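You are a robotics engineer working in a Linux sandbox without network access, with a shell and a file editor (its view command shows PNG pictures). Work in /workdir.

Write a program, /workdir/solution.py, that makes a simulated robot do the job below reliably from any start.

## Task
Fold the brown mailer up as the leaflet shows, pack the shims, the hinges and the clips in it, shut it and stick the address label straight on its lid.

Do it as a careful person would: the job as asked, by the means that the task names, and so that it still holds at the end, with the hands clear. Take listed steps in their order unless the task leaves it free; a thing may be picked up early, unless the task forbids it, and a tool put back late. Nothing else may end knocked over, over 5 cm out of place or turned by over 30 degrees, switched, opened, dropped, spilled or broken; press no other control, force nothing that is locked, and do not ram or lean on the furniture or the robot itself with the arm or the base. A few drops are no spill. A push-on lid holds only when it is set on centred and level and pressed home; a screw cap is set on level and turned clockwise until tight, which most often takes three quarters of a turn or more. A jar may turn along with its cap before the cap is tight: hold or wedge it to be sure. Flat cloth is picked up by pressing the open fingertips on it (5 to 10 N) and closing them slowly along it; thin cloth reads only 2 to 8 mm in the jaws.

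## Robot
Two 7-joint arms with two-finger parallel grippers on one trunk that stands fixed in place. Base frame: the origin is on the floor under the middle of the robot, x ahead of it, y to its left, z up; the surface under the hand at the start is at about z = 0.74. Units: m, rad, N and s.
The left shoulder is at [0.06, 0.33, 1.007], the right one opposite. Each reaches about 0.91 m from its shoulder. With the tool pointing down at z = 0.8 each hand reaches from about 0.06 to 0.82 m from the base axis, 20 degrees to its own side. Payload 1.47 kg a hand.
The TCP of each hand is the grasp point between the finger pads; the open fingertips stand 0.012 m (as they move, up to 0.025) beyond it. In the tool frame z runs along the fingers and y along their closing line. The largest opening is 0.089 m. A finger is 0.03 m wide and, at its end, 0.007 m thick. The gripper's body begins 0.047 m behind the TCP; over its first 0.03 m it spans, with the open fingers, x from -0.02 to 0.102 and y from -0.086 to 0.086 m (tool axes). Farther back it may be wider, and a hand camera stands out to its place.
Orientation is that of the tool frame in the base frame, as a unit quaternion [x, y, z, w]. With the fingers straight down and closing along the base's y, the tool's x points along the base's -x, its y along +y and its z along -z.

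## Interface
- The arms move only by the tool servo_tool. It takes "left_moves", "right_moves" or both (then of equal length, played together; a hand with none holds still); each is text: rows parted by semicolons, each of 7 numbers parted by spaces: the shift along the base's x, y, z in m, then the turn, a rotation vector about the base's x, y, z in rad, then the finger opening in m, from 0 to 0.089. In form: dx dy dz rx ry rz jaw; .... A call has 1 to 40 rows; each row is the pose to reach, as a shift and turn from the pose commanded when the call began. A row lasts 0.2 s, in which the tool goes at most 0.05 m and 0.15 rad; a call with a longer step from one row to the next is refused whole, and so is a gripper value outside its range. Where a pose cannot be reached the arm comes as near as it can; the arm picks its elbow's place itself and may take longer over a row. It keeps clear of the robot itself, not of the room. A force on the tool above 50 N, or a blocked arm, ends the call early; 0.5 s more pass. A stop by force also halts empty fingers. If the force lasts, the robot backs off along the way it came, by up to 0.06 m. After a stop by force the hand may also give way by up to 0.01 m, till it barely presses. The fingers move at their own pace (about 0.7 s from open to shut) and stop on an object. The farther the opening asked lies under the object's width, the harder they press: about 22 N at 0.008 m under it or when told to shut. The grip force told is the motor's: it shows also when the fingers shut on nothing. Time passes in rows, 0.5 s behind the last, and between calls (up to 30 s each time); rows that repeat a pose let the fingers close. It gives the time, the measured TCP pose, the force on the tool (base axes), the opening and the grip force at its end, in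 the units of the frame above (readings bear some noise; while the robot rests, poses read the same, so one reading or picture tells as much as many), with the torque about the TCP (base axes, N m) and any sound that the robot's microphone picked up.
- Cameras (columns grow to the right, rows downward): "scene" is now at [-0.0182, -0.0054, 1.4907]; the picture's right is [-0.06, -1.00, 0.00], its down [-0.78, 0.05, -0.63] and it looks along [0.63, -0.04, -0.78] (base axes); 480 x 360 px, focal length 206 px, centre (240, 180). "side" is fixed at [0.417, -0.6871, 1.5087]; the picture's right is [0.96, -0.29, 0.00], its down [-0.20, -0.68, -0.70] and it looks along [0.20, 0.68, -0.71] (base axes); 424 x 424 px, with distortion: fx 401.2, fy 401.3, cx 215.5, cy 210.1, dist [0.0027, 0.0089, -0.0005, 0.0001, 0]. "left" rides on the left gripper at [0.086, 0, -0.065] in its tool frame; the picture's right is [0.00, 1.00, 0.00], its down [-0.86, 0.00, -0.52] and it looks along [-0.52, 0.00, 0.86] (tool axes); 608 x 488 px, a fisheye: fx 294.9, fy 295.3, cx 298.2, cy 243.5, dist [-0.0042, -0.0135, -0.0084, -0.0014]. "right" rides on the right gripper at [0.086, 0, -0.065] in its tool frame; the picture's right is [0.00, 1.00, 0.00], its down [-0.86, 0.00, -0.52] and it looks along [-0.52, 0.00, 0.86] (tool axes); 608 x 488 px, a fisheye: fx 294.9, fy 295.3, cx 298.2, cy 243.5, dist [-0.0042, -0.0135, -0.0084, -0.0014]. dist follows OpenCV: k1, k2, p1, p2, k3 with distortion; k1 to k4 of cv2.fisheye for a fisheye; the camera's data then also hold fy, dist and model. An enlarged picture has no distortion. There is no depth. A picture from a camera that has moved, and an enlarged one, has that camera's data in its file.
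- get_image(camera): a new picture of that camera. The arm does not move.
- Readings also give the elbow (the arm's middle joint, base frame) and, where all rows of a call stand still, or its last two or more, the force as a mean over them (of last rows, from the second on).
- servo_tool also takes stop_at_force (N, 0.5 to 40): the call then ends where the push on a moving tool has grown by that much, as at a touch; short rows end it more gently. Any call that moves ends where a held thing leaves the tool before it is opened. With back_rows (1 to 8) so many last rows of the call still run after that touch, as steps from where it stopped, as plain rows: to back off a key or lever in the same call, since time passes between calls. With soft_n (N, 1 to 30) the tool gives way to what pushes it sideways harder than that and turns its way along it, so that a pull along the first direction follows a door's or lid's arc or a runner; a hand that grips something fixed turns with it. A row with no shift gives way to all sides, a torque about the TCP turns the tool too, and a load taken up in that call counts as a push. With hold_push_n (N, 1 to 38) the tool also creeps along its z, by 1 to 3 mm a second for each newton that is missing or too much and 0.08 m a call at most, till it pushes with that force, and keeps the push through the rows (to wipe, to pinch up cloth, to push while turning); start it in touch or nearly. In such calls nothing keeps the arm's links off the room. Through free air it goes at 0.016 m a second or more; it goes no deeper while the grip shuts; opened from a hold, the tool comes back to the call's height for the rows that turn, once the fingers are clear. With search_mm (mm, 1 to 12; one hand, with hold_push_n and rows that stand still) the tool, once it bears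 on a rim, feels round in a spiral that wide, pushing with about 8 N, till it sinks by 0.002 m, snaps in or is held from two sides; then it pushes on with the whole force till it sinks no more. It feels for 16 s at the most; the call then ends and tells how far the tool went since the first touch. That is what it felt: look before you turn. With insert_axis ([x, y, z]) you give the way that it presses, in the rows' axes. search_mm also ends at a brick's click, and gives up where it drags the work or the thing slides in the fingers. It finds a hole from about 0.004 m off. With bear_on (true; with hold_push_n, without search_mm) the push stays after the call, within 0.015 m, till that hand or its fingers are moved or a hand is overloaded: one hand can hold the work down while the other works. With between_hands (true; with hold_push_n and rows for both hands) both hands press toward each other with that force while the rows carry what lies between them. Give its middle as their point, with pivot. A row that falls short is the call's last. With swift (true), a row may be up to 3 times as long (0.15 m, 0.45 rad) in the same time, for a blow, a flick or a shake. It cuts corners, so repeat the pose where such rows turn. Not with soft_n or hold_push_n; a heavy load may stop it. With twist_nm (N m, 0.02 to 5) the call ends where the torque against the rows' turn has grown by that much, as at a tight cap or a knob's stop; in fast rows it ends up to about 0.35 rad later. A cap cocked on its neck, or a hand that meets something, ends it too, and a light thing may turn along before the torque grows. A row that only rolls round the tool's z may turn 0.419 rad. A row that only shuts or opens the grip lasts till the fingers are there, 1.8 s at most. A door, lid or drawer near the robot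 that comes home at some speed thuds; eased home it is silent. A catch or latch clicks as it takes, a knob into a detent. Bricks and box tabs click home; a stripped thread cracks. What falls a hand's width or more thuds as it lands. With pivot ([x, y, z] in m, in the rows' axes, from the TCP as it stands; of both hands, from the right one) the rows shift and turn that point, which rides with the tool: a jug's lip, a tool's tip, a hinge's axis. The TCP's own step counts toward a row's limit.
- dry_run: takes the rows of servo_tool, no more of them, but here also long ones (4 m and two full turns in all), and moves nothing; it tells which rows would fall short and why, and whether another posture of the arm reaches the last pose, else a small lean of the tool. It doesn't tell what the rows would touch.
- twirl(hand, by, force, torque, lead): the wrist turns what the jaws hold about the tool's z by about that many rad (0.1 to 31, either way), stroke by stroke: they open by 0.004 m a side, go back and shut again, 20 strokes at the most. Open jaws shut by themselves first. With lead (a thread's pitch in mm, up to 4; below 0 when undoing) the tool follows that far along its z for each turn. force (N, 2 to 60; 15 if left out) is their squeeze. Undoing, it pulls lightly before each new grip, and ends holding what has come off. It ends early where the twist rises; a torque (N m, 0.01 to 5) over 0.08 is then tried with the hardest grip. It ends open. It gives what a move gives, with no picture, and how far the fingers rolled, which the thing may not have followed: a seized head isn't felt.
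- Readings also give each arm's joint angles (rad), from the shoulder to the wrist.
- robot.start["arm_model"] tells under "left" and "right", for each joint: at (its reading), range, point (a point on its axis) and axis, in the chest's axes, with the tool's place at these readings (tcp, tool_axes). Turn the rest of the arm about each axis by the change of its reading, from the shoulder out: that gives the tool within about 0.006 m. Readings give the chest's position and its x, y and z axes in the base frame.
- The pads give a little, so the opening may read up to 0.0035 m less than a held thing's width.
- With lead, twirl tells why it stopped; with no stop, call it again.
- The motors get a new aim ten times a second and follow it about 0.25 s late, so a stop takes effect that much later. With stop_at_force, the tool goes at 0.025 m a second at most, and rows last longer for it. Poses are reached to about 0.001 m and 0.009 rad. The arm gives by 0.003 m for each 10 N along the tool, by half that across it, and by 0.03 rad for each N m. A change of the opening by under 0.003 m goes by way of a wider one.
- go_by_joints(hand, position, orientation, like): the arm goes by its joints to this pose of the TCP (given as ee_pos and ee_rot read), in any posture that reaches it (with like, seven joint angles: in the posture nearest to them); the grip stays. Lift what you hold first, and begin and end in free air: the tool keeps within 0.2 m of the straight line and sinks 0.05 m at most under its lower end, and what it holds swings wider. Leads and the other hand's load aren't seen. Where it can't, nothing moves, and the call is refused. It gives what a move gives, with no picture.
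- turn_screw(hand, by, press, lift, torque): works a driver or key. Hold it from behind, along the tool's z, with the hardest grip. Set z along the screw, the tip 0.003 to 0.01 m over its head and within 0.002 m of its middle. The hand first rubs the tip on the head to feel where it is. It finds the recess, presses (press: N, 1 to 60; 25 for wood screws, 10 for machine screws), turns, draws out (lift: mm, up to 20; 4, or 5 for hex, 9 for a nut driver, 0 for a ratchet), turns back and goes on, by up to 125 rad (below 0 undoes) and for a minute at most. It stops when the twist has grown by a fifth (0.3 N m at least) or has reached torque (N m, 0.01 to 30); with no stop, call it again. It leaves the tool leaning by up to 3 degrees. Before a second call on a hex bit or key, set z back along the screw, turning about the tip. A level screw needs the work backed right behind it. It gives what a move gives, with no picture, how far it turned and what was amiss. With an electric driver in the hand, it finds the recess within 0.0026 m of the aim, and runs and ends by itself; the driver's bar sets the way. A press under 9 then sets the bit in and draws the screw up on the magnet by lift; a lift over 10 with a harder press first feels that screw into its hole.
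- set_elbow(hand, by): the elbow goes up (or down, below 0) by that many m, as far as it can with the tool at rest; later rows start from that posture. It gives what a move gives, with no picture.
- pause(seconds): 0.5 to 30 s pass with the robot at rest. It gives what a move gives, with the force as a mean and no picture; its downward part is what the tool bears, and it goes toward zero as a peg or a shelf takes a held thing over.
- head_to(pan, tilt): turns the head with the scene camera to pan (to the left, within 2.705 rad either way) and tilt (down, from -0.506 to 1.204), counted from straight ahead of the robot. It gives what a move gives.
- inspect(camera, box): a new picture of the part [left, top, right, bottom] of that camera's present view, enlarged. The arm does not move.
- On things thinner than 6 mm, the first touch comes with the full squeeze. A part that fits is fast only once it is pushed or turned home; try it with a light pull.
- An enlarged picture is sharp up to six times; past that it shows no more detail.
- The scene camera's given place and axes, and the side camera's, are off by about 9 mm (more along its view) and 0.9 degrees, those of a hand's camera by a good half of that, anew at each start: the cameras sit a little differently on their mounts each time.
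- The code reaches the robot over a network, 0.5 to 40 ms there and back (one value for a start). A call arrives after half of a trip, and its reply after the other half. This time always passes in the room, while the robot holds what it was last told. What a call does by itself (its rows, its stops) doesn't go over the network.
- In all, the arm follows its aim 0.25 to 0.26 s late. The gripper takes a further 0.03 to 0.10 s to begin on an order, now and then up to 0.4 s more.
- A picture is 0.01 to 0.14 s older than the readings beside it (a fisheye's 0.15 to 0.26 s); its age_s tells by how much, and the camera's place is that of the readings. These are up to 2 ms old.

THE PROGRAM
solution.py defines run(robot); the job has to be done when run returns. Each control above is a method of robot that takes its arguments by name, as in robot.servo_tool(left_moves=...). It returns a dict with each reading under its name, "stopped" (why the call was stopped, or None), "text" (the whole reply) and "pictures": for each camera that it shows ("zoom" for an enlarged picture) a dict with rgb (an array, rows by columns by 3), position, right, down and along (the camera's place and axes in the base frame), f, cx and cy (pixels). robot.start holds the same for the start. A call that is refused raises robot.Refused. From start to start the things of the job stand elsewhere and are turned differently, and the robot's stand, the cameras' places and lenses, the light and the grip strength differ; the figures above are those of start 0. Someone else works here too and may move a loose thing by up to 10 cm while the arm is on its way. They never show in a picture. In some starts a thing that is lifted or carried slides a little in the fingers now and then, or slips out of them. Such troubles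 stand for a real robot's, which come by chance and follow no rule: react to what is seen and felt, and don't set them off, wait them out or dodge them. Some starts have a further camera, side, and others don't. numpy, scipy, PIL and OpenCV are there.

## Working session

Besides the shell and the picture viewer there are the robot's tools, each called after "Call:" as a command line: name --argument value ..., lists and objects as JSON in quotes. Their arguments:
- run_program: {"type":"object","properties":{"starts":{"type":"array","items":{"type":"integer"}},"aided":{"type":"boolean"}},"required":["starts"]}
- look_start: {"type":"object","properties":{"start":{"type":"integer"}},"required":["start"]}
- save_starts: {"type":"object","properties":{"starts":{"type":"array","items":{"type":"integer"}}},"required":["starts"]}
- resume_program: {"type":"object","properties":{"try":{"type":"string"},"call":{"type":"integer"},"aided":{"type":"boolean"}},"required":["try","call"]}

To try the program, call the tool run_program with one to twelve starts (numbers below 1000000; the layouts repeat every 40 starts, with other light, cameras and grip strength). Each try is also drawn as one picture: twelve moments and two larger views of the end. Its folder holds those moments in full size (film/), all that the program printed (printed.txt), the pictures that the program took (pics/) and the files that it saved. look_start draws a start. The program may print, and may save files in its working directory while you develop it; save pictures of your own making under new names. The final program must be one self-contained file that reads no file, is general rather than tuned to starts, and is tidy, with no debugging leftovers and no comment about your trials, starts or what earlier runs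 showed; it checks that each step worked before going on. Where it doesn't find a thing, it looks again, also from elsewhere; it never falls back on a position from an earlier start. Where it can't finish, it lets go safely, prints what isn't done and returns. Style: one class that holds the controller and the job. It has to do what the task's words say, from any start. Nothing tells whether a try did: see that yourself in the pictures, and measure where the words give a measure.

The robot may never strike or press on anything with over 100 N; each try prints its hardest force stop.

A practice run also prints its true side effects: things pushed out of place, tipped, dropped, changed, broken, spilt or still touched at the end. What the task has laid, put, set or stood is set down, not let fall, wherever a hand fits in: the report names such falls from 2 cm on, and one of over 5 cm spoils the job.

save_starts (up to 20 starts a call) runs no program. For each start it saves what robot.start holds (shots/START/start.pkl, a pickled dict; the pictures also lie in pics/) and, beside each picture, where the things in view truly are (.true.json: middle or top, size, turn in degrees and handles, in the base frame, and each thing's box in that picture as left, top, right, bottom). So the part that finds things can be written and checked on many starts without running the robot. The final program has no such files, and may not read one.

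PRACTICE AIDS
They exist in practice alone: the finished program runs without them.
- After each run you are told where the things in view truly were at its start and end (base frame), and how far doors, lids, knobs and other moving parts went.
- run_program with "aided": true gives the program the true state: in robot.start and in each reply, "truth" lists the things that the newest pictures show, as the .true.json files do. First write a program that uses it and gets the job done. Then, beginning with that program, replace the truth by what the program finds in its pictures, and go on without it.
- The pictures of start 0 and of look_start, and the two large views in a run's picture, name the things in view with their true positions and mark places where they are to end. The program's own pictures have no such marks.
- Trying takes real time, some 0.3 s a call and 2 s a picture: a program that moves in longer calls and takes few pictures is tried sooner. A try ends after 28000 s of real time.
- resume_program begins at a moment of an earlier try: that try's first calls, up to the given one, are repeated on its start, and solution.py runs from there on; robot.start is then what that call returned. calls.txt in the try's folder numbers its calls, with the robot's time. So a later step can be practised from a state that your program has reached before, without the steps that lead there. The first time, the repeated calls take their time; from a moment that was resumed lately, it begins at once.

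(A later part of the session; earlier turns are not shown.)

View /workdir/tmp/m.png

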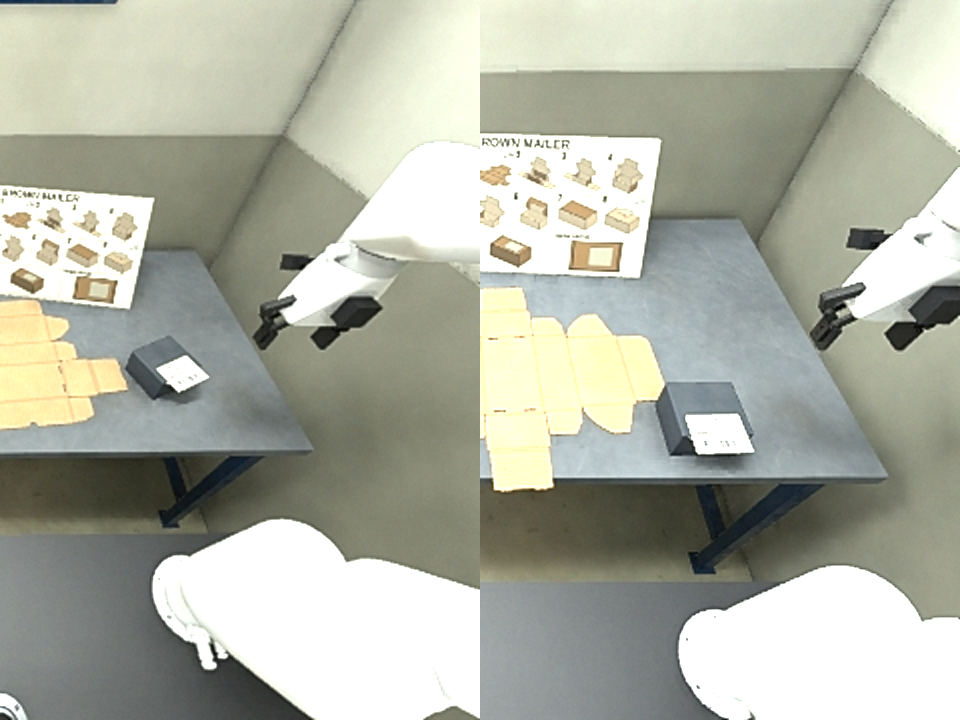

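```bash
cd /workdir && cat ctl.py
```

```text
import itertools
import re

import cv2
import numpy as np
from scipy.optimize import least_squares
from scipy.spatial.transform import Rotation as Rot

L, R = -1, 1
NAME = {L: 'left', R: 'right'}
TABLE = 740.0
SHOULDER = {L: np.array([60, 330]), R: np.array([60, -330])}
REACH = 715
KEYS = ('u', 'v', 'z', 'a', 'lu', 'lv', 'w', 'ox', 'oy')
D = dict

# Outline of the flat blank, anticlockwise: u runs along the box, v toward its lid, from the middle of its floor.
HALF = [(0, -117), (7.5, -120), (10.5, -127.3), (94.8, -127.3), (94.8, -125.3), (121, -123.8), (146, -109.5), (146, -56.8), (170.2, -56.8),
        (177, -52.6), (247.1, -50), (247.1, -39), (249.4, -37), (249.4, -21), (247.1, -19), (247.1, 19), (249.4, 21), (249.4, 37),
        (247.1, 39), (247.1, 50), (177, 52.6), (170.2, 56.8), (146, 56.8), (146, 109.5), (121, 123.8), (94.8, 125.3), (96, 131.5),
        (106.5, 135), (117, 141), (135, 157), (149.7, 176), (149.7, 206.5), (87, 229), (82.3, 235.2), (82.3, 279), (79.7, 290),
        (71.7, 298.3), (60.5, 301)]
BLANK = np.array(HALF + [(-u, v) for u, v in HALF[::-1]])
OUTLINE = D(blank=BLANK, strips=BLANK[abs(BLANK[:, 1]) < 57])
# The room that the hands need round the blank while they fold it.
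ZONE = np.array([(-280, -150), (280, -150), (325, -60), (325, 60), (280, 150), (170, 235), (95, 315), (-95, 315), (-215, 290),
                 (-215, 215), (-280, 150), (-325, 60), (-325, -60)])
NOTCH = np.array([154, 72.3])
PACKETS = ('shims', 'hinges', 'clips')
# Length, width, and the heights of foot and top over the table.
SIZE = D(blank=(0, 0, 0, 3), strips=(0, 0, 0, 3), box=(199.6, 114, 0, 75), label=(90, 70, 75, 75.5),
         clips=(95, 52, 0, 16), hinges=(100, 50, 0, 16), shims=(110, 54, 0, 16))
# log(red / green) and log(blue / green), counted from the grey of the table.
HUE = D(card=(0.19, -0.29), clips=(-0.25, 0.27), hinges=(0.45, -0.1), shims=(-0.25, -0.22))
CELL = 4
GRID = np.stack(np.meshgrid(np.arange(160, 1160, CELL), np.arange(-1000, 1000, CELL), indexing='ij'), -1).astype(float)


def sind(a):
    return np.sin(np.radians(a))


def cosd(a):
    return np.cos(np.radians(a))


def turned(x=0, y=0, z=0):
    """Rotation matrix of a rotation vector in degrees."""
    return Rot.from_rotvec(np.radians([x, y, z])).as_matrix()


def between(a, b):
    """Rotation vector (rad) that takes orientation a to b."""
    return Rot.from_matrix(b @ a.T).as_rotvec()


def wrap(a, low=-180, span=360):
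    return (a - low) % span + low


def steps(a, b, size):
    return np.linspace(a, b, int(np.ceil(abs(b - a) / size)) + 1)


def tip_length(w):
    """How far the fingertips stand beyond the TCP at opening w."""
    return np.sqrt(55 ** 2 - (w / 2 - 9) ** 2) - 30


def oblong(length, width):
    return np.array([(-1, -1), (1, -1), (1, 1), (-1, 1)]) * (length / 2, width / 2)


def outline(thing):
    return OUTLINE.get(thing, oblong(*SIZE[thing][:2]))


def placed(points, place):
    """Points (u, v) of something that lies at (x, y, yaw), in the base frame."""
    return np.asarray(points) @ turned(z=place[2])[:2, :2].T + place[:2]


def standing(place):
    """Origin and axes of something that stands on the table at (x, y, yaw)."""
    return np.array([place[0], place[1], TABLE]), turned(z=place[2])


def drawn(polygons, shape=GRID.shape[:2], corner=GRID[0, 0]):
    """The cells of the table's map that these polygons cover."""
    cells = np.zeros(shape, np.uint8)
    for polygon in polygons:
        cv2.fillPoly(cells, [np.int32(np.round((polygon - corner)[:, ::-1] / CELL * 16))], 1, shift=4)
    return cells


def grown(cells, by):
    return cv2.dilate(np.uint8(cells), cv2.getStructuringElement(cv2.MORPH_ELLIPSE, (2 * round(by / CELL) + 1,) * 2))


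def clearance(cells):
    """Distance of every cell of the map from the nearest of these cells."""
    return CELL * cv2.distanceTransform(np.uint8(cells == 0), cv2.DIST_L2, 5)


def lookup(cells, points):
    index = np.clip(np.round((points - GRID[0, 0]) / CELL).astype(int), 0, np.array(cells.shape) - 1)
    return cells[index[..., 0], index[..., 1]]


def largest(cells):
    """The convex hull of the largest patch on the map."""
    rims = cv2.findContours(cv2.morphologyEx(np.uint8(cells), cv2.MORPH_OPEN, np.ones((3, 3))), cv2.RETR_EXTERNAL, cv2.CHAIN_APPROX_SIMPLE)[0]
    return cv2.convexHull(max(rims, key=cv2.contourArea))[:, 0, ::-1] * CELL + GRID[0, 0]


def apart(a, b):
    """How far two places differ, in mm; a degree counts as 2 mm."""
    return np.hypot(np.linalg.norm(a[:2] - b[:2]), 2 * wrap(a[2] - b[2], -90, 180))


def sampled(image, pixels, outside=np.nan):
    pixels = np.float32(pixels - 0.5)
    return cv2.remap(image, pixels[..., 0], pixels[..., 1], cv2.INTER_LINEAR, borderValue=(outside,) * 3)


class Job:
    def __init__(self, robot):
        self.robot = robot
        self.last = robot.start
        self.cmd = {h: self.pose(h) for h in NAME}
        self.jaw = {h: float(np.clip(self.width(h), 0, 89)) for h in NAME}
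        self.offset = {h: (0, 0) for h in NAME}
        self.pressing = {}
        self.clicks = 0
        self.mount = {camera: np.zeros(6) for camera in ('scene', *NAME.values())}
        self.grey = {}
        self.at = {}
        self.frame((0, 0, -90))

    # ------------------------------------------------------------ controller

    def pose(self, h):
        return (1000 * np.array(self.last[NAME[h] + '_ee_pos']),
                Rot.from_quat(self.last[NAME[h] + '_ee_rot']).as_matrix())

    def width(self, h):
        return 1000 * self.last[NAME[h] + '_gripper_width']

    def force(self, h):
        """Force on the tool in the hand's own u, v, z."""
        f = self.last.get(NAME[h] + '_mean force', self.last[NAME[h] + '_ft_force'])
        return self.axes.T @ np.array(f) * [h, 1, 1]

    def frame(self, place):
        """Count waypoints from this (x, y, yaw) on the table."""
        self.place = np.array(place, float)
        self.origin, self.axes = standing(place)

    def point(self, u, v, z):
        return self.origin + self.axes @ [u, v, z]

    def tool(self, h, p):
        u, v, z, a, lu, lv, w, ox, oy = p
        rot = self.axes @ turned(lv, -h * lu) @ turned(z=-90 - h * a) @ np.diag([-1., 1, -1])
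        return self.point(h * u, v, z) - rot @ [ox, h * oy, tip_length(w)], rot

    def waypoint(self, h, pose, w, offset):
        """The inverse of tool."""
        rot = self.axes.T @ pose[1]
        axis = np.cross([0, 0, -1], rot[:, 2])
        size = np.linalg.norm(axis)
        lean = np.degrees(axis / max(size, 1e-9) * np.arctan2(size, -rot[2, 2]))
        x = turned(*-lean) @ rot[:, 0]
        a = wrap(np.degrees(np.arctan2(h * x[0], x[1])), -205 + h * wrap(self.place[2] + 90))
        q = self.axes.T @ (pose[0] - self.origin) + rot @ [offset[0], h * offset[1], tip_length(w)]
        return np.array([h * q[0], q[1], q[2], a, -h * lean[1], lean[0], w, *offset])

    def tip(self, h):
        return self.waypoint(h, self.pose(h), self.width(h), self.offset[h])

    def legs(self, h, ways):
        now, out = self.waypoint(h, self.cmd[h], self.jaw[h], self.offset[h]), []
        for way in ways:
            a = now.copy()
            a[7:] = way.get('ox', now[7]), way.get('oy', now[8])
            a[:3] = self.waypoint(h, self.tool(h, now), now[6], a[7:])[:3]
            now = np.array([way.get(k, a[i]) + way.get('d' + k, 0) for i, k in enumerate(KEYS)], float)
            out.append((a, now))
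        self.offset[h] = tuple(now[7:])
        return out

    def go(self, moves, speed=45, turn=8, rest=0, **options):
        """Run each hand through its waypoints, at so many mm and degrees a row at most."""
        moves = {h: [m] if isinstance(m, dict) else list(m) for h, m in moves.items()}
        count = max(map(len, moves.values()))
        legs = {h: self.legs(h, m + [{}] * (count - len(m))) for h, m in moves.items()}
        rows, jaw = {h: [] for h in legs}, dict(self.jaw)
        for k in range(count):
            n = 1
            for h in legs:
                a, b = legs[h][k]
                poses = [self.tool(h, a + (b - a) * t) for t in np.linspace(0, 1, 9)]
                for p, q in zip(poses, poses[1:]):
                    n = max(n, 8 * np.linalg.norm(q[0] - p[0]) / speed,
                            8 * np.degrees(np.linalg.norm(between(p[1], q[1]))) / turn)
            n = int(np.ceil(n - 1e-3))
            for h in legs:
                a, b = legs[h][k]
                for i in range(1, n + 1):
                    p = a + (b - a) * i / n
                    if i == n or min(abs(p[6] - jaw[h]), abs(p[6] - b[6])) >= 3.2:
                        jaw[h] = p[6]
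                    rows[h].append((*self.tool(h, p), jaw[h]))
        return self.play({h: r + r[-1:] * rest for h, r in rows.items()}, **options)

    def play(self, rows, **options):
        """Send absolute rows (position, orientation, opening) to the servo."""
        while any(rows.values()):
            gap = int(max(max(np.linalg.norm(r[0][0] - self.cmd[h][0]) / 48,
                              np.linalg.norm(between(self.cmd[h][1], r[0][1])) / 0.146) for h, r in rows.items()))
            for h, r in rows.items():
                p, rot = self.cmd[h]
                turn = np.degrees(between(rot, r[0][1]))
                r[:0] = [(p + (r[0][0] - p) * t, turned(*turn * t) @ rot, r[0][2])
                         for t in np.arange(1, gap + 1) / (gap + 1)]
            n = 0
            while n < 40 and all(n < len(r) and np.linalg.norm(between(self.cmd[h][1], r[n][1])) < 2.9
                                 for h, r in rows.items()):
                n += 1
            text = {NAME[h] + '_moves': '; '.join(
                ' '.join('%.5f' % x for x in [*(p - self.cmd[h][0]) / 1000, *between(self.cmd[h][1], rot), w / 1000])
                for p, rot, w in r[:n]) for h, r in rows.items()}
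            self.last = self.robot.servo_tool(**text, **options)
            why = self.last['stopped'] or ''
            short = [line for line in self.last['text'].split('\n') if 'out of reach' in line]
            if why:
                row = re.search(r'row (\d+)', why)
                n = min(n, int(row.group(1))) if row else n
            self.heard(why, short)
            self.clicks += sum(line.count('click') for line in self.last['text'].split('\n') if line.startswith('heard'))
            for h, r in rows.items():
                free = np.linalg.norm(self.force(h)) < 1.8 and n == len(r)
                self.cmd[h] = self.pose(h) if why or short or free else r[n - 1][:2]
                self.jaw[h] = r[n - 1][2]
            holder = [h for h in self.pressing if h not in rows and NAME[h] + ' hand' in why]
            if holder:
                self.press_again(holder[0])
            elif short or why and 'held thing' not in why:
                raise RuntimeError('a move was cut short: ' + (why or short[0]))
            rows = {h: r[n - bool(why):] for h, r in rows.items()}

    def heard(self, why, short):
        pass

    def swing(self, h, position, rot, like):
        """Go to a pose by the joints, in the posture nearest to the one given."""
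        self.last = self.robot.go_by_joints(hand=NAME[h], position=(np.array(position) / 1000).tolist(),
                                            orientation=Rot.from_matrix(rot).as_quat().tolist(), like=like)
        self.cmd[h] = self.pose(h)

    def aside(self, hands=(L, R), x=300):
        """Raise the hands and take them out of the scene camera's view."""
        self.go({h: D(z=max(self.tip(h)[2], 230)) for h in hands})
        for h in hands:
            if np.linalg.norm(self.pose(h)[0] - (x, -540 * h, 1050)) > 20:
                self.swing(h, (x, -540 * h, 1050), np.diag([1., -1, -1]), [-0.6 * h, 0, 0, 1.6, 0, 1.6, -0.6 * h])
```

```bash
cd /workdir && cat see.py
```

```text
    # ------------------------------------------------------------ pictures

    def project(self, picture, points):
        """The pixels at which a picture shows these points of the base frame."""
        mount = self.mount[picture['camera']]
        axes = np.array([picture['right'], picture['down'], picture['along']])
        q = ((points - 1000 * np.array(picture['position'])) @ axes.T - mount[:3]) @ turned(*mount[3:])
        if picture.get('model') == 'fisheye':
            r = np.hypot(q[..., :1], q[..., 1:2]) + 1e-9
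            t = np.arctan2(r, q[..., 2:])
            flat = q[..., :2] / r * t * np.polyval([*picture['dist'][::-1], 1], np.minimum(t, 1.2) ** 2)
        else:
            flat = q[..., :2] / np.maximum(q[..., 2:], 1)
        return flat * [picture['f'], picture.get('fy', picture['f'])] + [picture['cx'], picture['cy']]

    def from_above(self, picture, image, z, outside=np.nan):
        """An image laid onto the table's map, at height z."""
        return sampled(image, self.project(picture, np.dstack([GRID, np.full(GRID.shape[:2], TABLE + z)])), outside)

    def develop(self, picture, camera):
        """Add each pixel's hue and whiteness. A camera's first picture of table and card gives its colour cast."""
        picture = D(picture, camera=camera)
        light = np.log(np.float32(picture['rgb']) + 4)
        if camera not in self.grey:
            seen = self.from_above(picture, light, 0)[(abs(GRID - (620, -50)) < (200, 480)).all(-1)]
            seen = seen[seen.min(1) > np.log(50)]
            warm = seen[:, 0] - seen[:, 2]
            grey = np.median(seen[warm < np.quantile(warm, 0.4)], 0)
            self.grey[camera] = grey + np.median(seen[warm > np.quantile(warm, 0.88), 0]) - grey[0]
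        light -= self.grey[camera]
        picture['hue'] = light[..., ::2] - light[..., 1:2]
        picture['white'] = np.clip((np.exp(light.min(-1)) - 0.65) / 0.3, 0, 1)
        picture['lit'] = picture['rgb'].max(-1) > 22
        return picture

    def likeness(self, picture, thing):
        """How much each pixel looks like the thing, from 0 to 1. Print and glare on it count as part of it."""
        if thing == 'label':
            like = picture['white']
        else:
            r, b = HUE.get(thing, HUE['card'])
            like = np.clip((picture['hue'] @ (r, b) - 1.3 * abs(picture['hue'] @ (b, -r))) / (r * r + b * b), 0, 1) * picture['lit']
        if thing in PACKETS:
            like = np.maximum(like, 0.7 * picture['white'])
        if thing in (*PACKETS, 'label'):
            rims = cv2.findContours(np.uint8(like > 0.5), cv2.RETR_EXTERNAL, cv2.CHAIN_APPROX_SIMPLE)[0]
            inside = cv2.erode(cv2.drawContours(np.zeros(like.shape, np.uint8), rims, -1, 1, -1), np.ones((3, 3)))
            like = np.maximum(like, 0.7 * inside)
        return np.float32(like)

    def search(self, picture, thing, near=None):
        """The place at which the thing's outline best covers its colour, anywhere or within reach of a place."""
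        like = self.from_above(picture, self.likeness(picture, thing), SIZE[thing][3] - 3 * (thing in PACKETS), 0.4) - 0.4
        n = int(np.linalg.norm(outline(thing), axis=1).max() / CELL) + 7
        like = np.pad(like, n)
        middle, reach = ((650, 0), (420, 850)) if near is None else (near[:2], 150)
        allowed = (abs(GRID - middle) < reach).all(-1)
        best = -np.inf, None
        for yaw in range(-180, 180 if thing == 'blank' else 0, 5):
            shape = drawn([placed(outline(thing), np.array([0, 0, yaw]))], (2 * n + 1,) * 2, -n * CELL)
            score = cv2.matchTemplate(like, np.float32(2.0 * shape - grown(shape, 20)), cv2.TM_CCORR) * allowed
            if score.max() > best[0]:
                best = score.max(), np.array([*GRID[np.unravel_index(score.argmax(), score.shape)], yaw])
        return best[1]

    def rim(self, picture, thing, pose):
        """Points along the thing's silhouette, in its own frame, and the way that it runs at each."""
        flat, (low, high) = outline(thing), SIZE[thing][2:]
        if thing in OUTLINE:
            eye = pose[1].T @ (1000 * np.array(picture['position']) - pose[0])
            sides = [(a, b, low if (b - a) @ (eye[1] - a[1], a[0] - eye[0]) < 0 else high) for a, b in zip(flat, np.roll(flat, -1, 0))]
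            sides = [(np.append(a, z), np.append(b, z)) for a, b, z in sides]
        else:
            corners = np.array([(*p, z) for p in flat for z in (low, high)])
            seen = (corners @ pose[1].T + pose[0] - 1000 * np.array(picture['position']))
            seen = seen @ np.array([picture['right'], picture['down'], picture['along']]).T
            hull = corners[cv2.convexHull(np.float32(seen[:, :2] / seen[:, 2:]), clockwise=True, returnPoints=False)[:, 0]]
            sides = zip(hull, np.roll(hull, -1, 0))
        points = [(a + (b - a) * s / length, (b - a) / length) for a, b in sides for length in [np.linalg.norm(b - a)]
                  if length > 9 for s in steps(4, length - 4, 4)]
        return np.array(points).transpose(1, 0, 2)

    def edges(self, picture, thing, pose, reach, part=None):
        """For points on the silhouette, the nearest edge within so many pixels: points, pixels, normals, share found."""
        points, ways = self.rim(picture, thing, pose)
        if part:
            points, ways = points[part(*points.T)], ways[part(*points.T)]
        pixels, ahead = (self.project(picture, p @ pose[1].T + pose[0]) for p in (points, points + ways))
        normals = (ahead - pixels)[:, ::-1] * (-1, 1)
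        normals /= np.linalg.norm(normals, axis=1, keepdims=True)
        shifts = np.arange(-reach - 3, reach + 3.1, 0.5)
        if thing not in picture:
            picture[thing] = self.likeness(picture, thing)
        line = sampled(picture[thing], pixels[:, None] + shifts[:, None] * normals[:, None])
        windows = np.lib.stride_tricks.sliding_window_view(line, 13, 1)
        inner, outer = windows[..., :3].mean(-1), windows[..., -3:].mean(-1)
        step = np.nan_to_num(windows[..., :6].mean(-1) - windows[..., 7:].mean(-1), nan=-1)
        best = np.arange(len(points)), (step - 0.1 * abs(shifts[6:-6]) / reach).argmax(1)
        inner, outer, step = inner[best], outer[best], step[best]
        good = (step > 0.3) & (inner > 0.55) & (outer < 0.35)
        shift = shifts[6:-6][best[1]] + 6.5 * ((windows[best].mean(1) - outer) / np.maximum(inner - outer, 0.1) - 0.5) - 0.3
        return points[good], (pixels + shift[:, None] * normals)[good], normals[good], good.mean()

    def misses(self, picture, edges, pose):
        points, pixels, normals, _ = edges
        return ((self.project(picture, points @ pose[1].T + pose[0]) - pixels) * normals).sum(1)

    def fit(self, picture, thing, guess, part=None, posed=standing):
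        """Move the guess until the silhouette lies on the picture's edges; also tells the share of it that does."""
        for pixels in (16, 8, 4, 2):
            edges = self.edges(picture, thing, posed(guess), pixels, part)
            guess = least_squares(lambda x: np.append(self.misses(picture, edges, posed(x)), 0.05 * (x - guess)),
                                  guess, loss='cauchy', f_scale=pixels / 3, x_scale='jac').x
        return guess, edges[3]

    def calibrate(self, pictures, near):
        """Find how the cameras truly sit on their mounts, from pictures of the flat blank."""
        places = [self.fit(p, 'blank', self.search(p, 'blank', near))[0] for p in pictures]
        x = np.concatenate([places[0], *self.mount.values()])
        doubt = np.concatenate([[100] * 3] + [np.repeat([6, 0.6] if c == 'scene' else [3.5, 0.35], 3) for c in self.mount])
        for reach in (6, 3, 1.5):
            edges = [self.edges(p, 'blank', standing(at), reach) for p, at in zip(pictures, places)]
            def misses(x):
                self.mount.update(zip(self.mount, x[3:].reshape(-1, 6)))
                return np.concatenate([self.misses(p, e, standing(x)) for p, e in zip(pictures, edges)])
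            for loss in ('linear', 'cauchy')[reach < 6:]:
                x = least_squares(lambda x: np.append(misses(x), np.repeat(x[3:] / doubt[3:], 4)), x, loss=loss, f_scale=reach / 2, x_scale=doubt).x
            error = np.median(abs(misses(x)))
            places = [x[:3]] * len(pictures)
        return x[:3], error

    def look(self, camera, place=None, span=700):
        """A new picture; from the scene camera also one enlarged to so many mm round a place."""
        if place is None:
            self.last = self.robot.pause(seconds=0.5)
            return self.develop(self.robot.get_image(camera=camera)['pictures'][camera], camera)
        middle = np.array([place[0], place[1], TABLE + 30])
        pixel, beside = self.project(self.view, np.array([middle, middle + np.multiply(self.view['right'], span / 2)]))
        half, size = (beside - pixel)[0] * np.array([1, 0.75]), self.view['rgb'].shape[1::-1]
        pixel = np.clip(pixel, half, size - half)
        box = np.round([*pixel - half, *pixel + half]).astype(int).tolist()
        return self.develop(self.robot.inspect(camera=camera, box=box)['pictures']['zoom'], camera)

    def spot(self, thing, camera='scene', least=0.7):
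        """Look for a thing round its last place, and note where it is if it is seen."""
        near = self.at[thing]
        if camera == 'scene':
            picture = self.look(camera, placed((0, 85), near), 720) if thing == 'blank' else self.look(camera, near, 460)
        else:
            picture = self.look(camera)
        place, share = self.fit(picture, thing, self.search(picture, thing, near))
        self.seen(thing, place, share)
        if share > least:
            self.at[thing] = place
        return share > least

    def find(self, thing, hands=(L, R)):
        """Search the whole table for a thing; where it doesn't show, move the arms and search again."""
        for x in (300, 420, 200):
            self.aside(hands, x)
            if x != 300 or self.last['clock'] != self.view['clock']:
                self.overview()
            self.at[thing] = self.search(self.view, thing)
            if self.spot(thing, least=0.6 if thing == 'blank' else 0.75):
                return
        raise RuntimeError('I cannot see the ' + thing)

    def overview(self):
        self.view = D(self.look('scene'), clock=self.last['clock'])

    def track(self, thing):
        """Set the frame anew on the mailer, which the work shifts a little; returns the picture."""
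        for _ in range(2):
            picture = self.look('scene', self.at['mailer'], 620 if thing == 'strips' else 440)
            place, share = self.fit(picture, thing, self.at['mailer'])
            self.seen(thing, place, share)
            if share > 0.15:
                self.at['mailer'] = place
                self.frame(place)
                return picture
            free = [h for h in NAME if h not in self.pressing]
            self.go({h: [D(z=max(self.tip(h)[2], 200)), D(u=330, v=60)] for h in free})
        raise RuntimeError('I cannot see the mailer')

    def card_at(self, picture, points):
        """The share of these points of the mailer's frame at which the picture shows card."""
        pixels = self.project(picture, np.array([self.point(*p) for p in points]))
        return np.mean(sampled(self.likeness(picture, 'card'), pixels[None], 0) > 0.5)

    def settle_in(self):
        """Map the table, and calibrate all cameras on the blank."""
        self.last = self.robot.head_to(pan=0, tilt=0.9)
        self.aside()
        self.overview()
        self.find('blank')
        pictures = [self.look('scene', placed((0, 85), self.at['blank']))]
        x, y = placed((0, 85), self.at['blank'])
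        self.frame((min(x, 620), np.clip(y, -120, 120), -90))
        for a, u in ((50, 130), (-60, 170), (-160, 130)):
            self.go({h: D(u=u, v=0, z=240, a=a, lu=0, lv=0, w=89, ox=0, oy=0) for h in NAME})
            pictures += [self.look(camera) for camera in NAME.values()]
        self.at['blank'], error = self.calibrate(pictures, self.at['blank'])
        if error > 0.5:
            raise RuntimeError('the cameras disagree about the blank')
        hue = self.from_above(self.view, cv2.blur(self.view['hue'], (3, 3)), 0)
        self.table = drawn([largest((abs(hue) < 0.06).all(-1))])
        self.leaflet = drawn([largest(self.table & (self.from_above(self.view, self.view['white'], 0) > 0.3))])
```

```bash
cd /workdir && cat move.py && cat fold.py
```

```text
    # ------------------------------------------------------------ making room

    def fixtures(self):
        """The map's cells under the leaflet and the label's feeder."""
        return self.leaflet | drawn([placed(oblong(120, 118) + (0, 48), self.at['label'])])

    def covers(self, packets):
        return drawn([placed(outline(name), self.at[name]) for name in packets])

    def workplace(self):
        """Where to fold: square to the robot, as central as the table and what stands on it allow."""
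        blocked, inside = grown(self.fixtures(), 10), clearance(self.table == 0)
        borne = [(-250, -15), (250, -15), (-95, -57), (95, -57), (154, -80), (-440, 120)]
        spots = [np.array([x, y, np.degrees(np.arctan2(y, x)) - 90]) for x in range(440, 570, 10) for y in range(-160, 230, 10)]
        for place in sorted(spots, key=lambda p: np.hypot(2 * (p[0] - 490), p[1])):
            if not (drawn([placed(ZONE, place)]) & blocked).any() and lookup(inside, placed(borne, place)).min() > 25:
                return place
        raise RuntimeError('there is no room to fold the mailer')

    def route(self, start, goal):
        """A way to slide the blank (shift, turn about its middle, shift), as a list of places, and its first grip:
        the notch that the left hand takes, and how many of the places that grip serves."""
        room, inside = clearance(self.fixtures()), clearance(self.table == 0)
        hand_room = np.minimum(room, clearance(self.leaflet) - 30)
        packets = [clearance(self.covers([name])) for name in PACKETS]
        rim = np.concatenate([np.linspace(a, b, int(np.linalg.norm(b - a) / 15) + 1, False) for a, b in zip(BLANK, np.roll(BLANK, -1, 0))])
        notches = NOTCH * np.array([(-1, 1), (-1, -1), (1, 1), (1, -1)])
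        first, last = placed((0, 85), start), placed((0, 85), goal)
        turn, best = wrap(goal[2] - start[2]), (np.inf, None)
        vias = [first] + [last + d for d in itertools.product(range(-80, 121, 40), range(-120, 121, 30))]
        for via, turn in itertools.product(vias, {turn, turn - 360 * np.sign(turn) * (abs(turn) > 120)}):
            keys = np.array([(*first, 0), (*via, 0), (*via, turn), (*last, turn)]) + (0, 0, start[2])
            path = np.concatenate([np.linspace(a, b, int(np.linalg.norm((b - a) / (12, 12, 3))) + 1, False)
                                   for a, b in zip(keys, keys[1:])] + [keys[3:]])
            rots = Rot.from_euler('z', path[:, 2:], degrees=True).as_matrix()[:, :2, :2].transpose(0, 2, 1)
            path[:, :2] -= (0, 85) @ rots
            edge = rim @ rots + path[:, None, :2]
            gap = lookup(room, edge).min(1)
            fine = True
            tips = {h: -h * notches @ rots + path[:, None, :2] for h in NAME}
            for h, tip in tips.items():
                fine &= (lookup(hand_room, tip) > 55) & (lookup(inside, tip) > 10) & (np.linalg.norm(tip - SHOULDER[h], axis=-1) < REACH)
            fine &= tips[L][..., 1] - tips[R][..., 1] > 110
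            grips, done = [], 0
            while done < len(path) - 1 and len(grips) < 5:
                serves = np.cumprod(fine[done:], 0).sum(0)
                grips.append((notches[serves.argmax()], serves.max()))
                done += max(serves.max() - 1, 0)
            cost = (len(path) + 15 * len(grips) + 0.1 * np.sum(np.maximum(20 - gap, 0) ** 2)
                    + 12 * sum(lookup(cells, edge).min() < 14 for cells in packets))
            if done == len(path) - 1 and gap.min() >= min(gap[0], 8) and cost < best[0]:
                best = cost, (path, *grips[0])
        if best[1] is None:
            raise RuntimeError('there is no way to slide the blank into place')
        return best[1]

    def slide(self, path, notch):
        """Set a closed hand into two opposite notches of the blank, and carry it along the path between them."""
        self.frame(path[0])
        half = (path[-1][2] - path[0][2]) / 2
        turn = wrap(path[0][2] + 90)
        def at(h, z, off=0):
            u, v = (notch + off * np.sign(notch)) * (-1, -h)
            a = wrap(-h * (turn + half), -110, 180) + h * (turn + half)
            return D(u=u, v=v, z=z, a=a, lu=0, lv=0, w=0, ox=0, oy=0)
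        self.go({h: [at(h, 170, 6), at(h, 45, 6)] for h in NAME})
        if not self.spot('blank', least=0.3) or apart(self.at['blank'], path[0]) > 4:
            return
        self.go({h: at(h, 6, 6) for h in NAME})
        self.go({h: [at(h, -1.8, 6), at(h, -1.8)] for h in NAME}, speed=2.5)
        self.note('notch', L)
        rows = {h: [] for h in NAME}
        for place in path[1:]:
            self.frame(place)
            for h in NAME:
                rows[h].append((*self.tool(h, [at(h, -1.8)[k] for k in KEYS]), 0))
        self.play(rows)
        self.note('slid', R)
        self.go({h: [D(at(h, 1, 3), a=self.tip(h)[3]), D(z=60)] for h in NAME})

    def parking(self, name, busy):
        """The nearest free place for a packet outside the busy cells."""
        taken = grown(self.table == 0, 25) | grown(busy, 22) | grown(self.fixtures(), 70) | grown(self.covers(set(PACKETS) - {name}), 32)
        reach = np.linalg.norm(GRID - SHOULDER[L], axis=-1)
        options = []
        for yaw in (-90, -45, 0, 45):
            shape = drawn([placed(outline(name), np.array([0, 0, yaw]))], (41, 41), -20 * CELL)
            free = GRID[(cv2.dilate(taken, shape) == 0) & (reach > 300) & (reach < REACH - 25) & (GRID[..., 1] > 100)]
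            options += [np.array([*free[i], yaw]) for i in np.argsort(np.linalg.norm(free - self.at[name][:2], axis=1))[:1]]
        if not options:
            raise RuntimeError('there is no room to lay the %s aside' % name)
        return min(options, key=lambda place: np.linalg.norm(place[:2] - self.at[name][:2]))

    def arrange(self):
        """Lay aside the packets that are in the way, then slide the blank to the workplace."""
        self.find('label')
        goal, slid = self.workplace(), False
        for _ in range(14):
            for thing in ('blank', *PACKETS):
                self.find(thing)
            there = slid and np.linalg.norm((self.at['blank'] - goal)[:2]) < 8 and abs(wrap(self.at['blank'][2] - goal[2])) < 2
            path, notch, count = ([goal], None, 0) if there else self.route(self.at['blank'], goal)
            busy = drawn([placed(ZONE, goal)] + [placed(shape, p) for p in path for shape in (BLANK, oblong(*2 * NOTCH + 50))])
            near = grown(busy, 8)
            astray = [name for name in PACKETS if (self.covers([name]) & near).any()
                      or np.linalg.norm(self.at[name][:2] - SHOULDER[L]) > REACH]
            if astray:
                name = max(astray, key=lambda name: self.at[name][1])
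                self.lay_aside(name, busy)
            elif there:
                self.at['mailer'] = self.at['blank']
                return
            else:
                self.slide(path[:count], notch)
                slid = True
        raise RuntimeError('the blank does not come into place')

    # ------------------------------------------------------------ pressing and lifting card

    def deeper(self, h, u, v, depth):
        """The aim that presses straight down: a loaded arm gives way outward from its shoulder."""
        d = self.axes.T @ (np.append(SHOULDER[h], TABLE) - self.point(h * u, v, 0))
        d = d[:2] / np.linalg.norm(d[:2]) * 0.43 * depth
        return D(u=u + h * d[0], v=v + d[1])

    def press(self, h, depth=15, **at):
        """Hold the flat card down with the open fingertips."""
        z = 3 + 15 * sind(abs(at.get('lu', 0)))
        self.go({h: [D(z=max(self.tip(h)[2], 45)), D({'lu': 0, 'lv': 0, 'w': 89, **at}, ox=0, oy=0), D(z=z + 14)]})
        self.pressing[h] = [D(self.deeper(h, at['u'], at['v'], d), z=z - d) for d in (0, 2, depth)]
        self.go({h: [D(z=z + 7), D(z=z + 3)] + self.pressing[h]}, speed=5)
        self.note('press', h)

    def press_again(self, h):
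        self.cmd[h] = self.pose(h)
        self.go({h: self.pressing[h]}, speed=5)
        self.note('press again', h)

    def let_go(self, h, z=60):
        del self.pressing[h]
        at = self.tip(h)
        self.go({h: [D(u=at[0], v=at[1], z=at[2] + 1), D(dz=4), D(dz=10), D(z=z)]}, speed=20)

    def follow(self, h, path, **options):
        """Run a path whose u, v, z count from its first point, which is where the hand aims now."""
        self.go({h: [{**{k: x for k, x in b.items() if k not in 'uvz'}, **{'d' + k: b[k] - a[k] for k in 'uvz' if k in b}}
                     for a, b in zip(path, path[1:])]}, **options)

    def peel(self, h, edge, out, a, w, length, bias):
        """Lift a free edge off the table. One finger bears on the edge and raises it by friction,
        while the hand rolls and turns the other finger in below it."""
        edge, out = np.array(edge, float), np.array(out, float)
        face = -15 * np.sign(out @ [sind(a), cosd(a)])
        across = -np.array([cosd(a), -sind(a)]) * np.sign(-face)
        half, lift = w / 2 + 3.3, 12
        start = edge - across * half + 4 * out
        self.go({h: [D(u=start[0], v=start[1], z=40, a=a + 4.5, lu=0, lv=0, w=w, ox=face, oy=-np.sign(face) * half), D(z=3)]})
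        self.go({h: D(z=0.1)}, speed=1.5)
        before = self.force(h)[:2] @ out
        for i in range(8):
            step = -out * (1.3 if i else 2)
            self.go({h: D(du=step[0], dv=step[1], z=0.1)}, speed=1.5)
            if self.force(h)[:2] @ out - before > 2.2:
                break
        else:
            raise RuntimeError('the edge of the card was not felt')
        self.note('touch', h)
        roll = -across * np.degrees(np.arcsin((lift - 2.5) / (2 * half + 3)))
        path = [D(u=bias * out[0], v=bias * out[1], z=0)]
        for z in (0, 0, 0, 2, 4, 7, lift):
            back, lean = -out * z * z / 2 / length, roll * max(0, z - 2.5) / (lift - 2.5)
            path.append(D(u=back[0], v=back[1], z=z, lu=lean[0], lv=lean[1]))
        self.follow(h, path + [D(path[-1], a=a - 1)], turn=5)
        self.note('yaw', h)
        return roll

    # ------------------------------------------------------------ folding

    def crease_first(self, h):
        """With the back wall held flat, swing the front edge up: both long creases take a set."""
        self.go({-h: D(u=0, v=108, z=45, a=0, lu=0, lv=0, w=89, ox=0, oy=0), h: D(u=0, v=-150, z=60, a=-175, lu=0, lv=0, w=36, ox=0, oy=0)})
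        self.press(-h, u=0, v=108, a=0, depth=20)
        roll = self.peel(h, (0, -127.3), (0, -1), -180, 36, 183, 2.5)
        path = []
        for back in steps(3, 54, 4):
            both = back + np.interp(back, [3, 10, 25, 45, 66], [1, 8, 20, 32, 40])
            path.append(D(v=np.interp(back, [3, 15], [0, 1.5]) - 111 * cosd(back) - 72 * cosd(both),
                          z=111 * sind(back) + 72 * sind(both),
                          lu=np.interp(back, [3, 40], [roll[0], -25]), lv=np.interp(back, [20, 54], [0, 14])))
        self.follow(h, path)
        self.note('swung', h)
        self.go({h: [D(dv=-60, dz=-10), D(v=-170, z=110)]})
        self.let_go(-h)

    def crease_hard(self, h, u, sign, reach):
        """Press a wall that lies folded to 138 degrees further down, so that it will stand upright."""
        at = lambda t: (sign * (55.5 + 65 * cosd(t) + 1.5 * sind(t)) + reach, 1.5 + 65 * sind(t) - 1.5 * cosd(t))
        aim = lambda t, depth: D(self.deeper(h, u, at(t)[0], depth), z=at(t)[1] - depth)
        depth = 15
        self.go({h: [aim(142, 5), aim(148, 11), aim(156, depth)]}, speed=7)
        for _ in range(4):
            self.note('hard', h)
            missing = self.tip(h)[2] - at(155)[1]
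            if missing < 1 or np.linalg.norm(self.force(h)) > 34:
                break
            depth += min(missing, 4)
            self.go({h: aim(156, depth)}, speed=7)
        self.go({h: [aim(150, 4), aim(145, 0), aim(136, 0)]}, speed=10)

    def raise_back(self, h):
        arc = lambda t: D(u=55, v=55.5 + 205 * cosd(t) + 15 * sind(t), z=205 * sind(t) - 15 * cosd(t), lu=-50, ox=0)
        slide = lambda s, lean: D(u=np.interp(lean, [0, 50], [40, 65]), v=62 + s * cosd(137), z=3 + s * sind(137), lu=-lean, ox=-15)
        self.go({h: [D(u=125, v=250, z=90, a=-90, lu=-50, lv=0, w=0, ox=0, oy=0), D(z=16), D(u=55)]})
        self.note('ramp', h)
        self.go({h: [arc(t) for t in steps(12, 134, 9)] + [slide(170, 45), slide(65, 0)]})
        self.crease_hard(h, 40, 1, 6.5)
        self.go({h: [slide(170, 45)] + [arc(t) for t in steps(134, 100, 9) ] + [arc(t) for t in steps(94, 76, 4.5)] + [D(u=200)]})

    def raise_front(self, h):
        def arc(t):
            if t < 90:
                return D(v=-55.5 - 72 * cosd(t), z=max(72 * sind(t) - 12, 3), lv=np.interp(t, [30, 70], [15, 0]))
            return D(v=-55.5 - 64 * cosd(t), z=64 * sind(t) + 2)
        self.go({h: [D(u=130, v=-140, z=100, a=-150, lu=0), D(u=-65, v=-140, z=60, a=-180, lu=0, lv=15, w=0, ox=-15, oy=0), D(z=8)]
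                 + [arc(t) for t in steps(20, 138, 8)]})
        self.crease_hard(h, -65, -1, -6)
        self.go({h: [arc(t) for t in (126, 116, 108, 100, 94, 88, 82, 76)] + [D(v=-110, z=100)]})

    def fold_back_ear(self, h):
        """Sweep the ear round its crease from under the lid's wing, almost flat onto its wall."""
        at = lambda u, v, z, out=0, fore=16, a=-90: D(u=u, v=v, z=z, lu=-out, lv=fore, a=a)
        self.go({h: [D(at(215, 95, 70, 50, -10, -170), w=0, ox=15, oy=0), at(135, 92, 14, 50, -10, -170), at(135, 54, 14, 50, -10, -170),
                     at(129, 38, 15, 50, -8, -170), at(120, 27, 17, 50, -4, -170), at(111, 21, 19, 48, 5, -165),
                     at(105, 20, 18, 28, 18, -125), at(98, 20, 14), at(56, 22, 10), at(40, 38, 10, 0, 23)]})
        self.note('ear', h)
        self.go({h: [at(46, 26, 10, 0, 18), at(60, 20, 10), at(88, 18, 11), at(114, 18, 12, 5), at(170, 10, 90, 5, 10)]})
        self.note('ear rest')

    def stand_back_wall(self, h):
        """Push the lid's wing forward and ease it back: the wall then rests as upright as it can."""
        self.go({h: [D(u=215, v=60, z=120, a=-90, lu=-66, lv=0, w=0, ox=0, oy=0), D(u=195, v=160), D(u=132), D(v=100, z=130), D(v=58, z=135)]})
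        self.note('stood', h)
        self.go({h: D(v=98, z=133)}, speed=8)
        self.go({h: [D(u=200, v=105)]})
        self.note('stood rest')

    def fold_front_ear(self, h):
        at = lambda u, v, z, fore=0: D(u=u, v=v, z=z, lu=-18, lv=fore)
        self.go({h: [D(at(190, -110, 90), a=-180, w=0, ox=0, oy=0), at(135, -108, 12, 15), at(135, -68, 12, 15), at(130, -46, 12, 15),
                     at(118, -29, 13, 12), at(106, -20, 13), at(90, -19, 11), at(56, -19, 10), at(44, -30, 10, -5)]})
        self.note('ear', h)
        self.go({h: [at(50, -20, 9), at(90, -19, 10), at(116, -19, 12), at(170, -19, 80)]})
        self.note('ear rest')

    def square_walls(self, h):
        """Pinch the tips of both ears and push them down to the floor: that draws both long walls upright."""
        self.go({h: [D(u=205, v=-10, z=100, lu=0, w=40, ox=0, oy=0), D(a=-180, lv=6), D(u=100, v=0), D(z=23)]})
        self.note('around', h)
        self.go({h: [D(u=95, w=30), D(w=0)]}, rest=2)
        self.note('pinch %.1f' % self.width(h), h)
        for z in (15, 10, 6):
            self.go({h: D(z=z)}, speed=4)
            self.note('down', h)

    def raise_side(self, h):
        """Swing a side up and over, turning the hand on the way so that its jaws straddle the wall."""
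        roll = self.peel(h, (250.5, 0), (1, 0), -90, 52, 150, 1.5)
        def at(k):
            outer, top = (np.interp(k, range(5), x) for x in ([4, 10, 30, 60, 88], [1, 6, 20, 35, 45]))
            both = outer + top
            r = 78 - np.interp(both, [40, 90, 130], [0, 8, 18])
            return D(u=72 * cosd(outer) + r * cosd(both), lv=roll[1] * np.interp(both, [5, 40], [1, 0]),
                     z=72 * sind(outer) + r * sind(both) - np.interp(both, [5, 40, 90, 110], [0, 10, 5, 0]))
        self.follow(h, [at(k) for k in np.arange(0, 2.1, 0.25)])
        self.note('up', h)
        path = []
        for t in np.linspace(0, 1, 7)[1:]:
            way, w = at(2 + 2 * t), 52 + 23 * t
            path.append(D(way, u=way['u'] + 98.3, v=29 * (1 - t), a=-90 - 90 * t, lu=-18 * t, lv=7 * t, w=w, ox=15 * (1 - t), oy=w / 2 + 3.3 * (1 + t)))
        self.go({h: path})
        self.note('turned', h)
        self.go({h: D(u=54, z=84, w=58, lu=-18, oy=29)})
        self.note('over', h)

    def roll_in(self, h):
        """Squeeze the inner wall's foot over its slots, then bear down on the wall with the palm till the tabs click."""
        at = lambda u, z, w, lean=0: D(u=u, v=0, z=z, w=w, lu=-lean, oy=w / 2)
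        self.go({h: [at(56, 52, 46, 8), at(62, 36, 39), at(63, 24, 37), at(64, 10, 36)]}, speed=25)
        self.note('low', h)
        self.go({h: [at(74, 10, 26), at(82, 11, 16), at(94.5, 13, 0)]}, speed=5, rest=2)
        self.note('squeezed w%.1f' % self.width(h), h)
        self.go({h: D(w=7.5, oy=0)}, rest=2)
        u, self.clicks = self.tip(h)[0] + 1, 0
        for depth in (7, 12, 16, 19, 22):
            self.go({h: D(self.deeper(h, u + 0.2 * depth, 0, depth), z=9 - depth)}, speed=4, rest=1)
            self.note('palm w%.1f' % self.width(h), h)
            u += np.clip(0.4 * self.force(h)[0], -2, 2)
            if self.clicks >= 2 and self.force(h)[2] > 30:
                break
        at = self.tip(h)
        self.go({h: D(self.deeper(h, at[0], at[1], 4), z=at[2] - 4, w=0)})
        self.note('rolled', h)

    def unhand(self, h, z=100):
        """Open the jaws round a wall and lift them off it."""
        at = self.tip(h)
        self.go({h: [D(u=at[0], v=at[1], z=at[2] + 1), D(w=26), D(z=z, dv=(at[2] - z) * np.tan(np.radians(at[5])))]})
```

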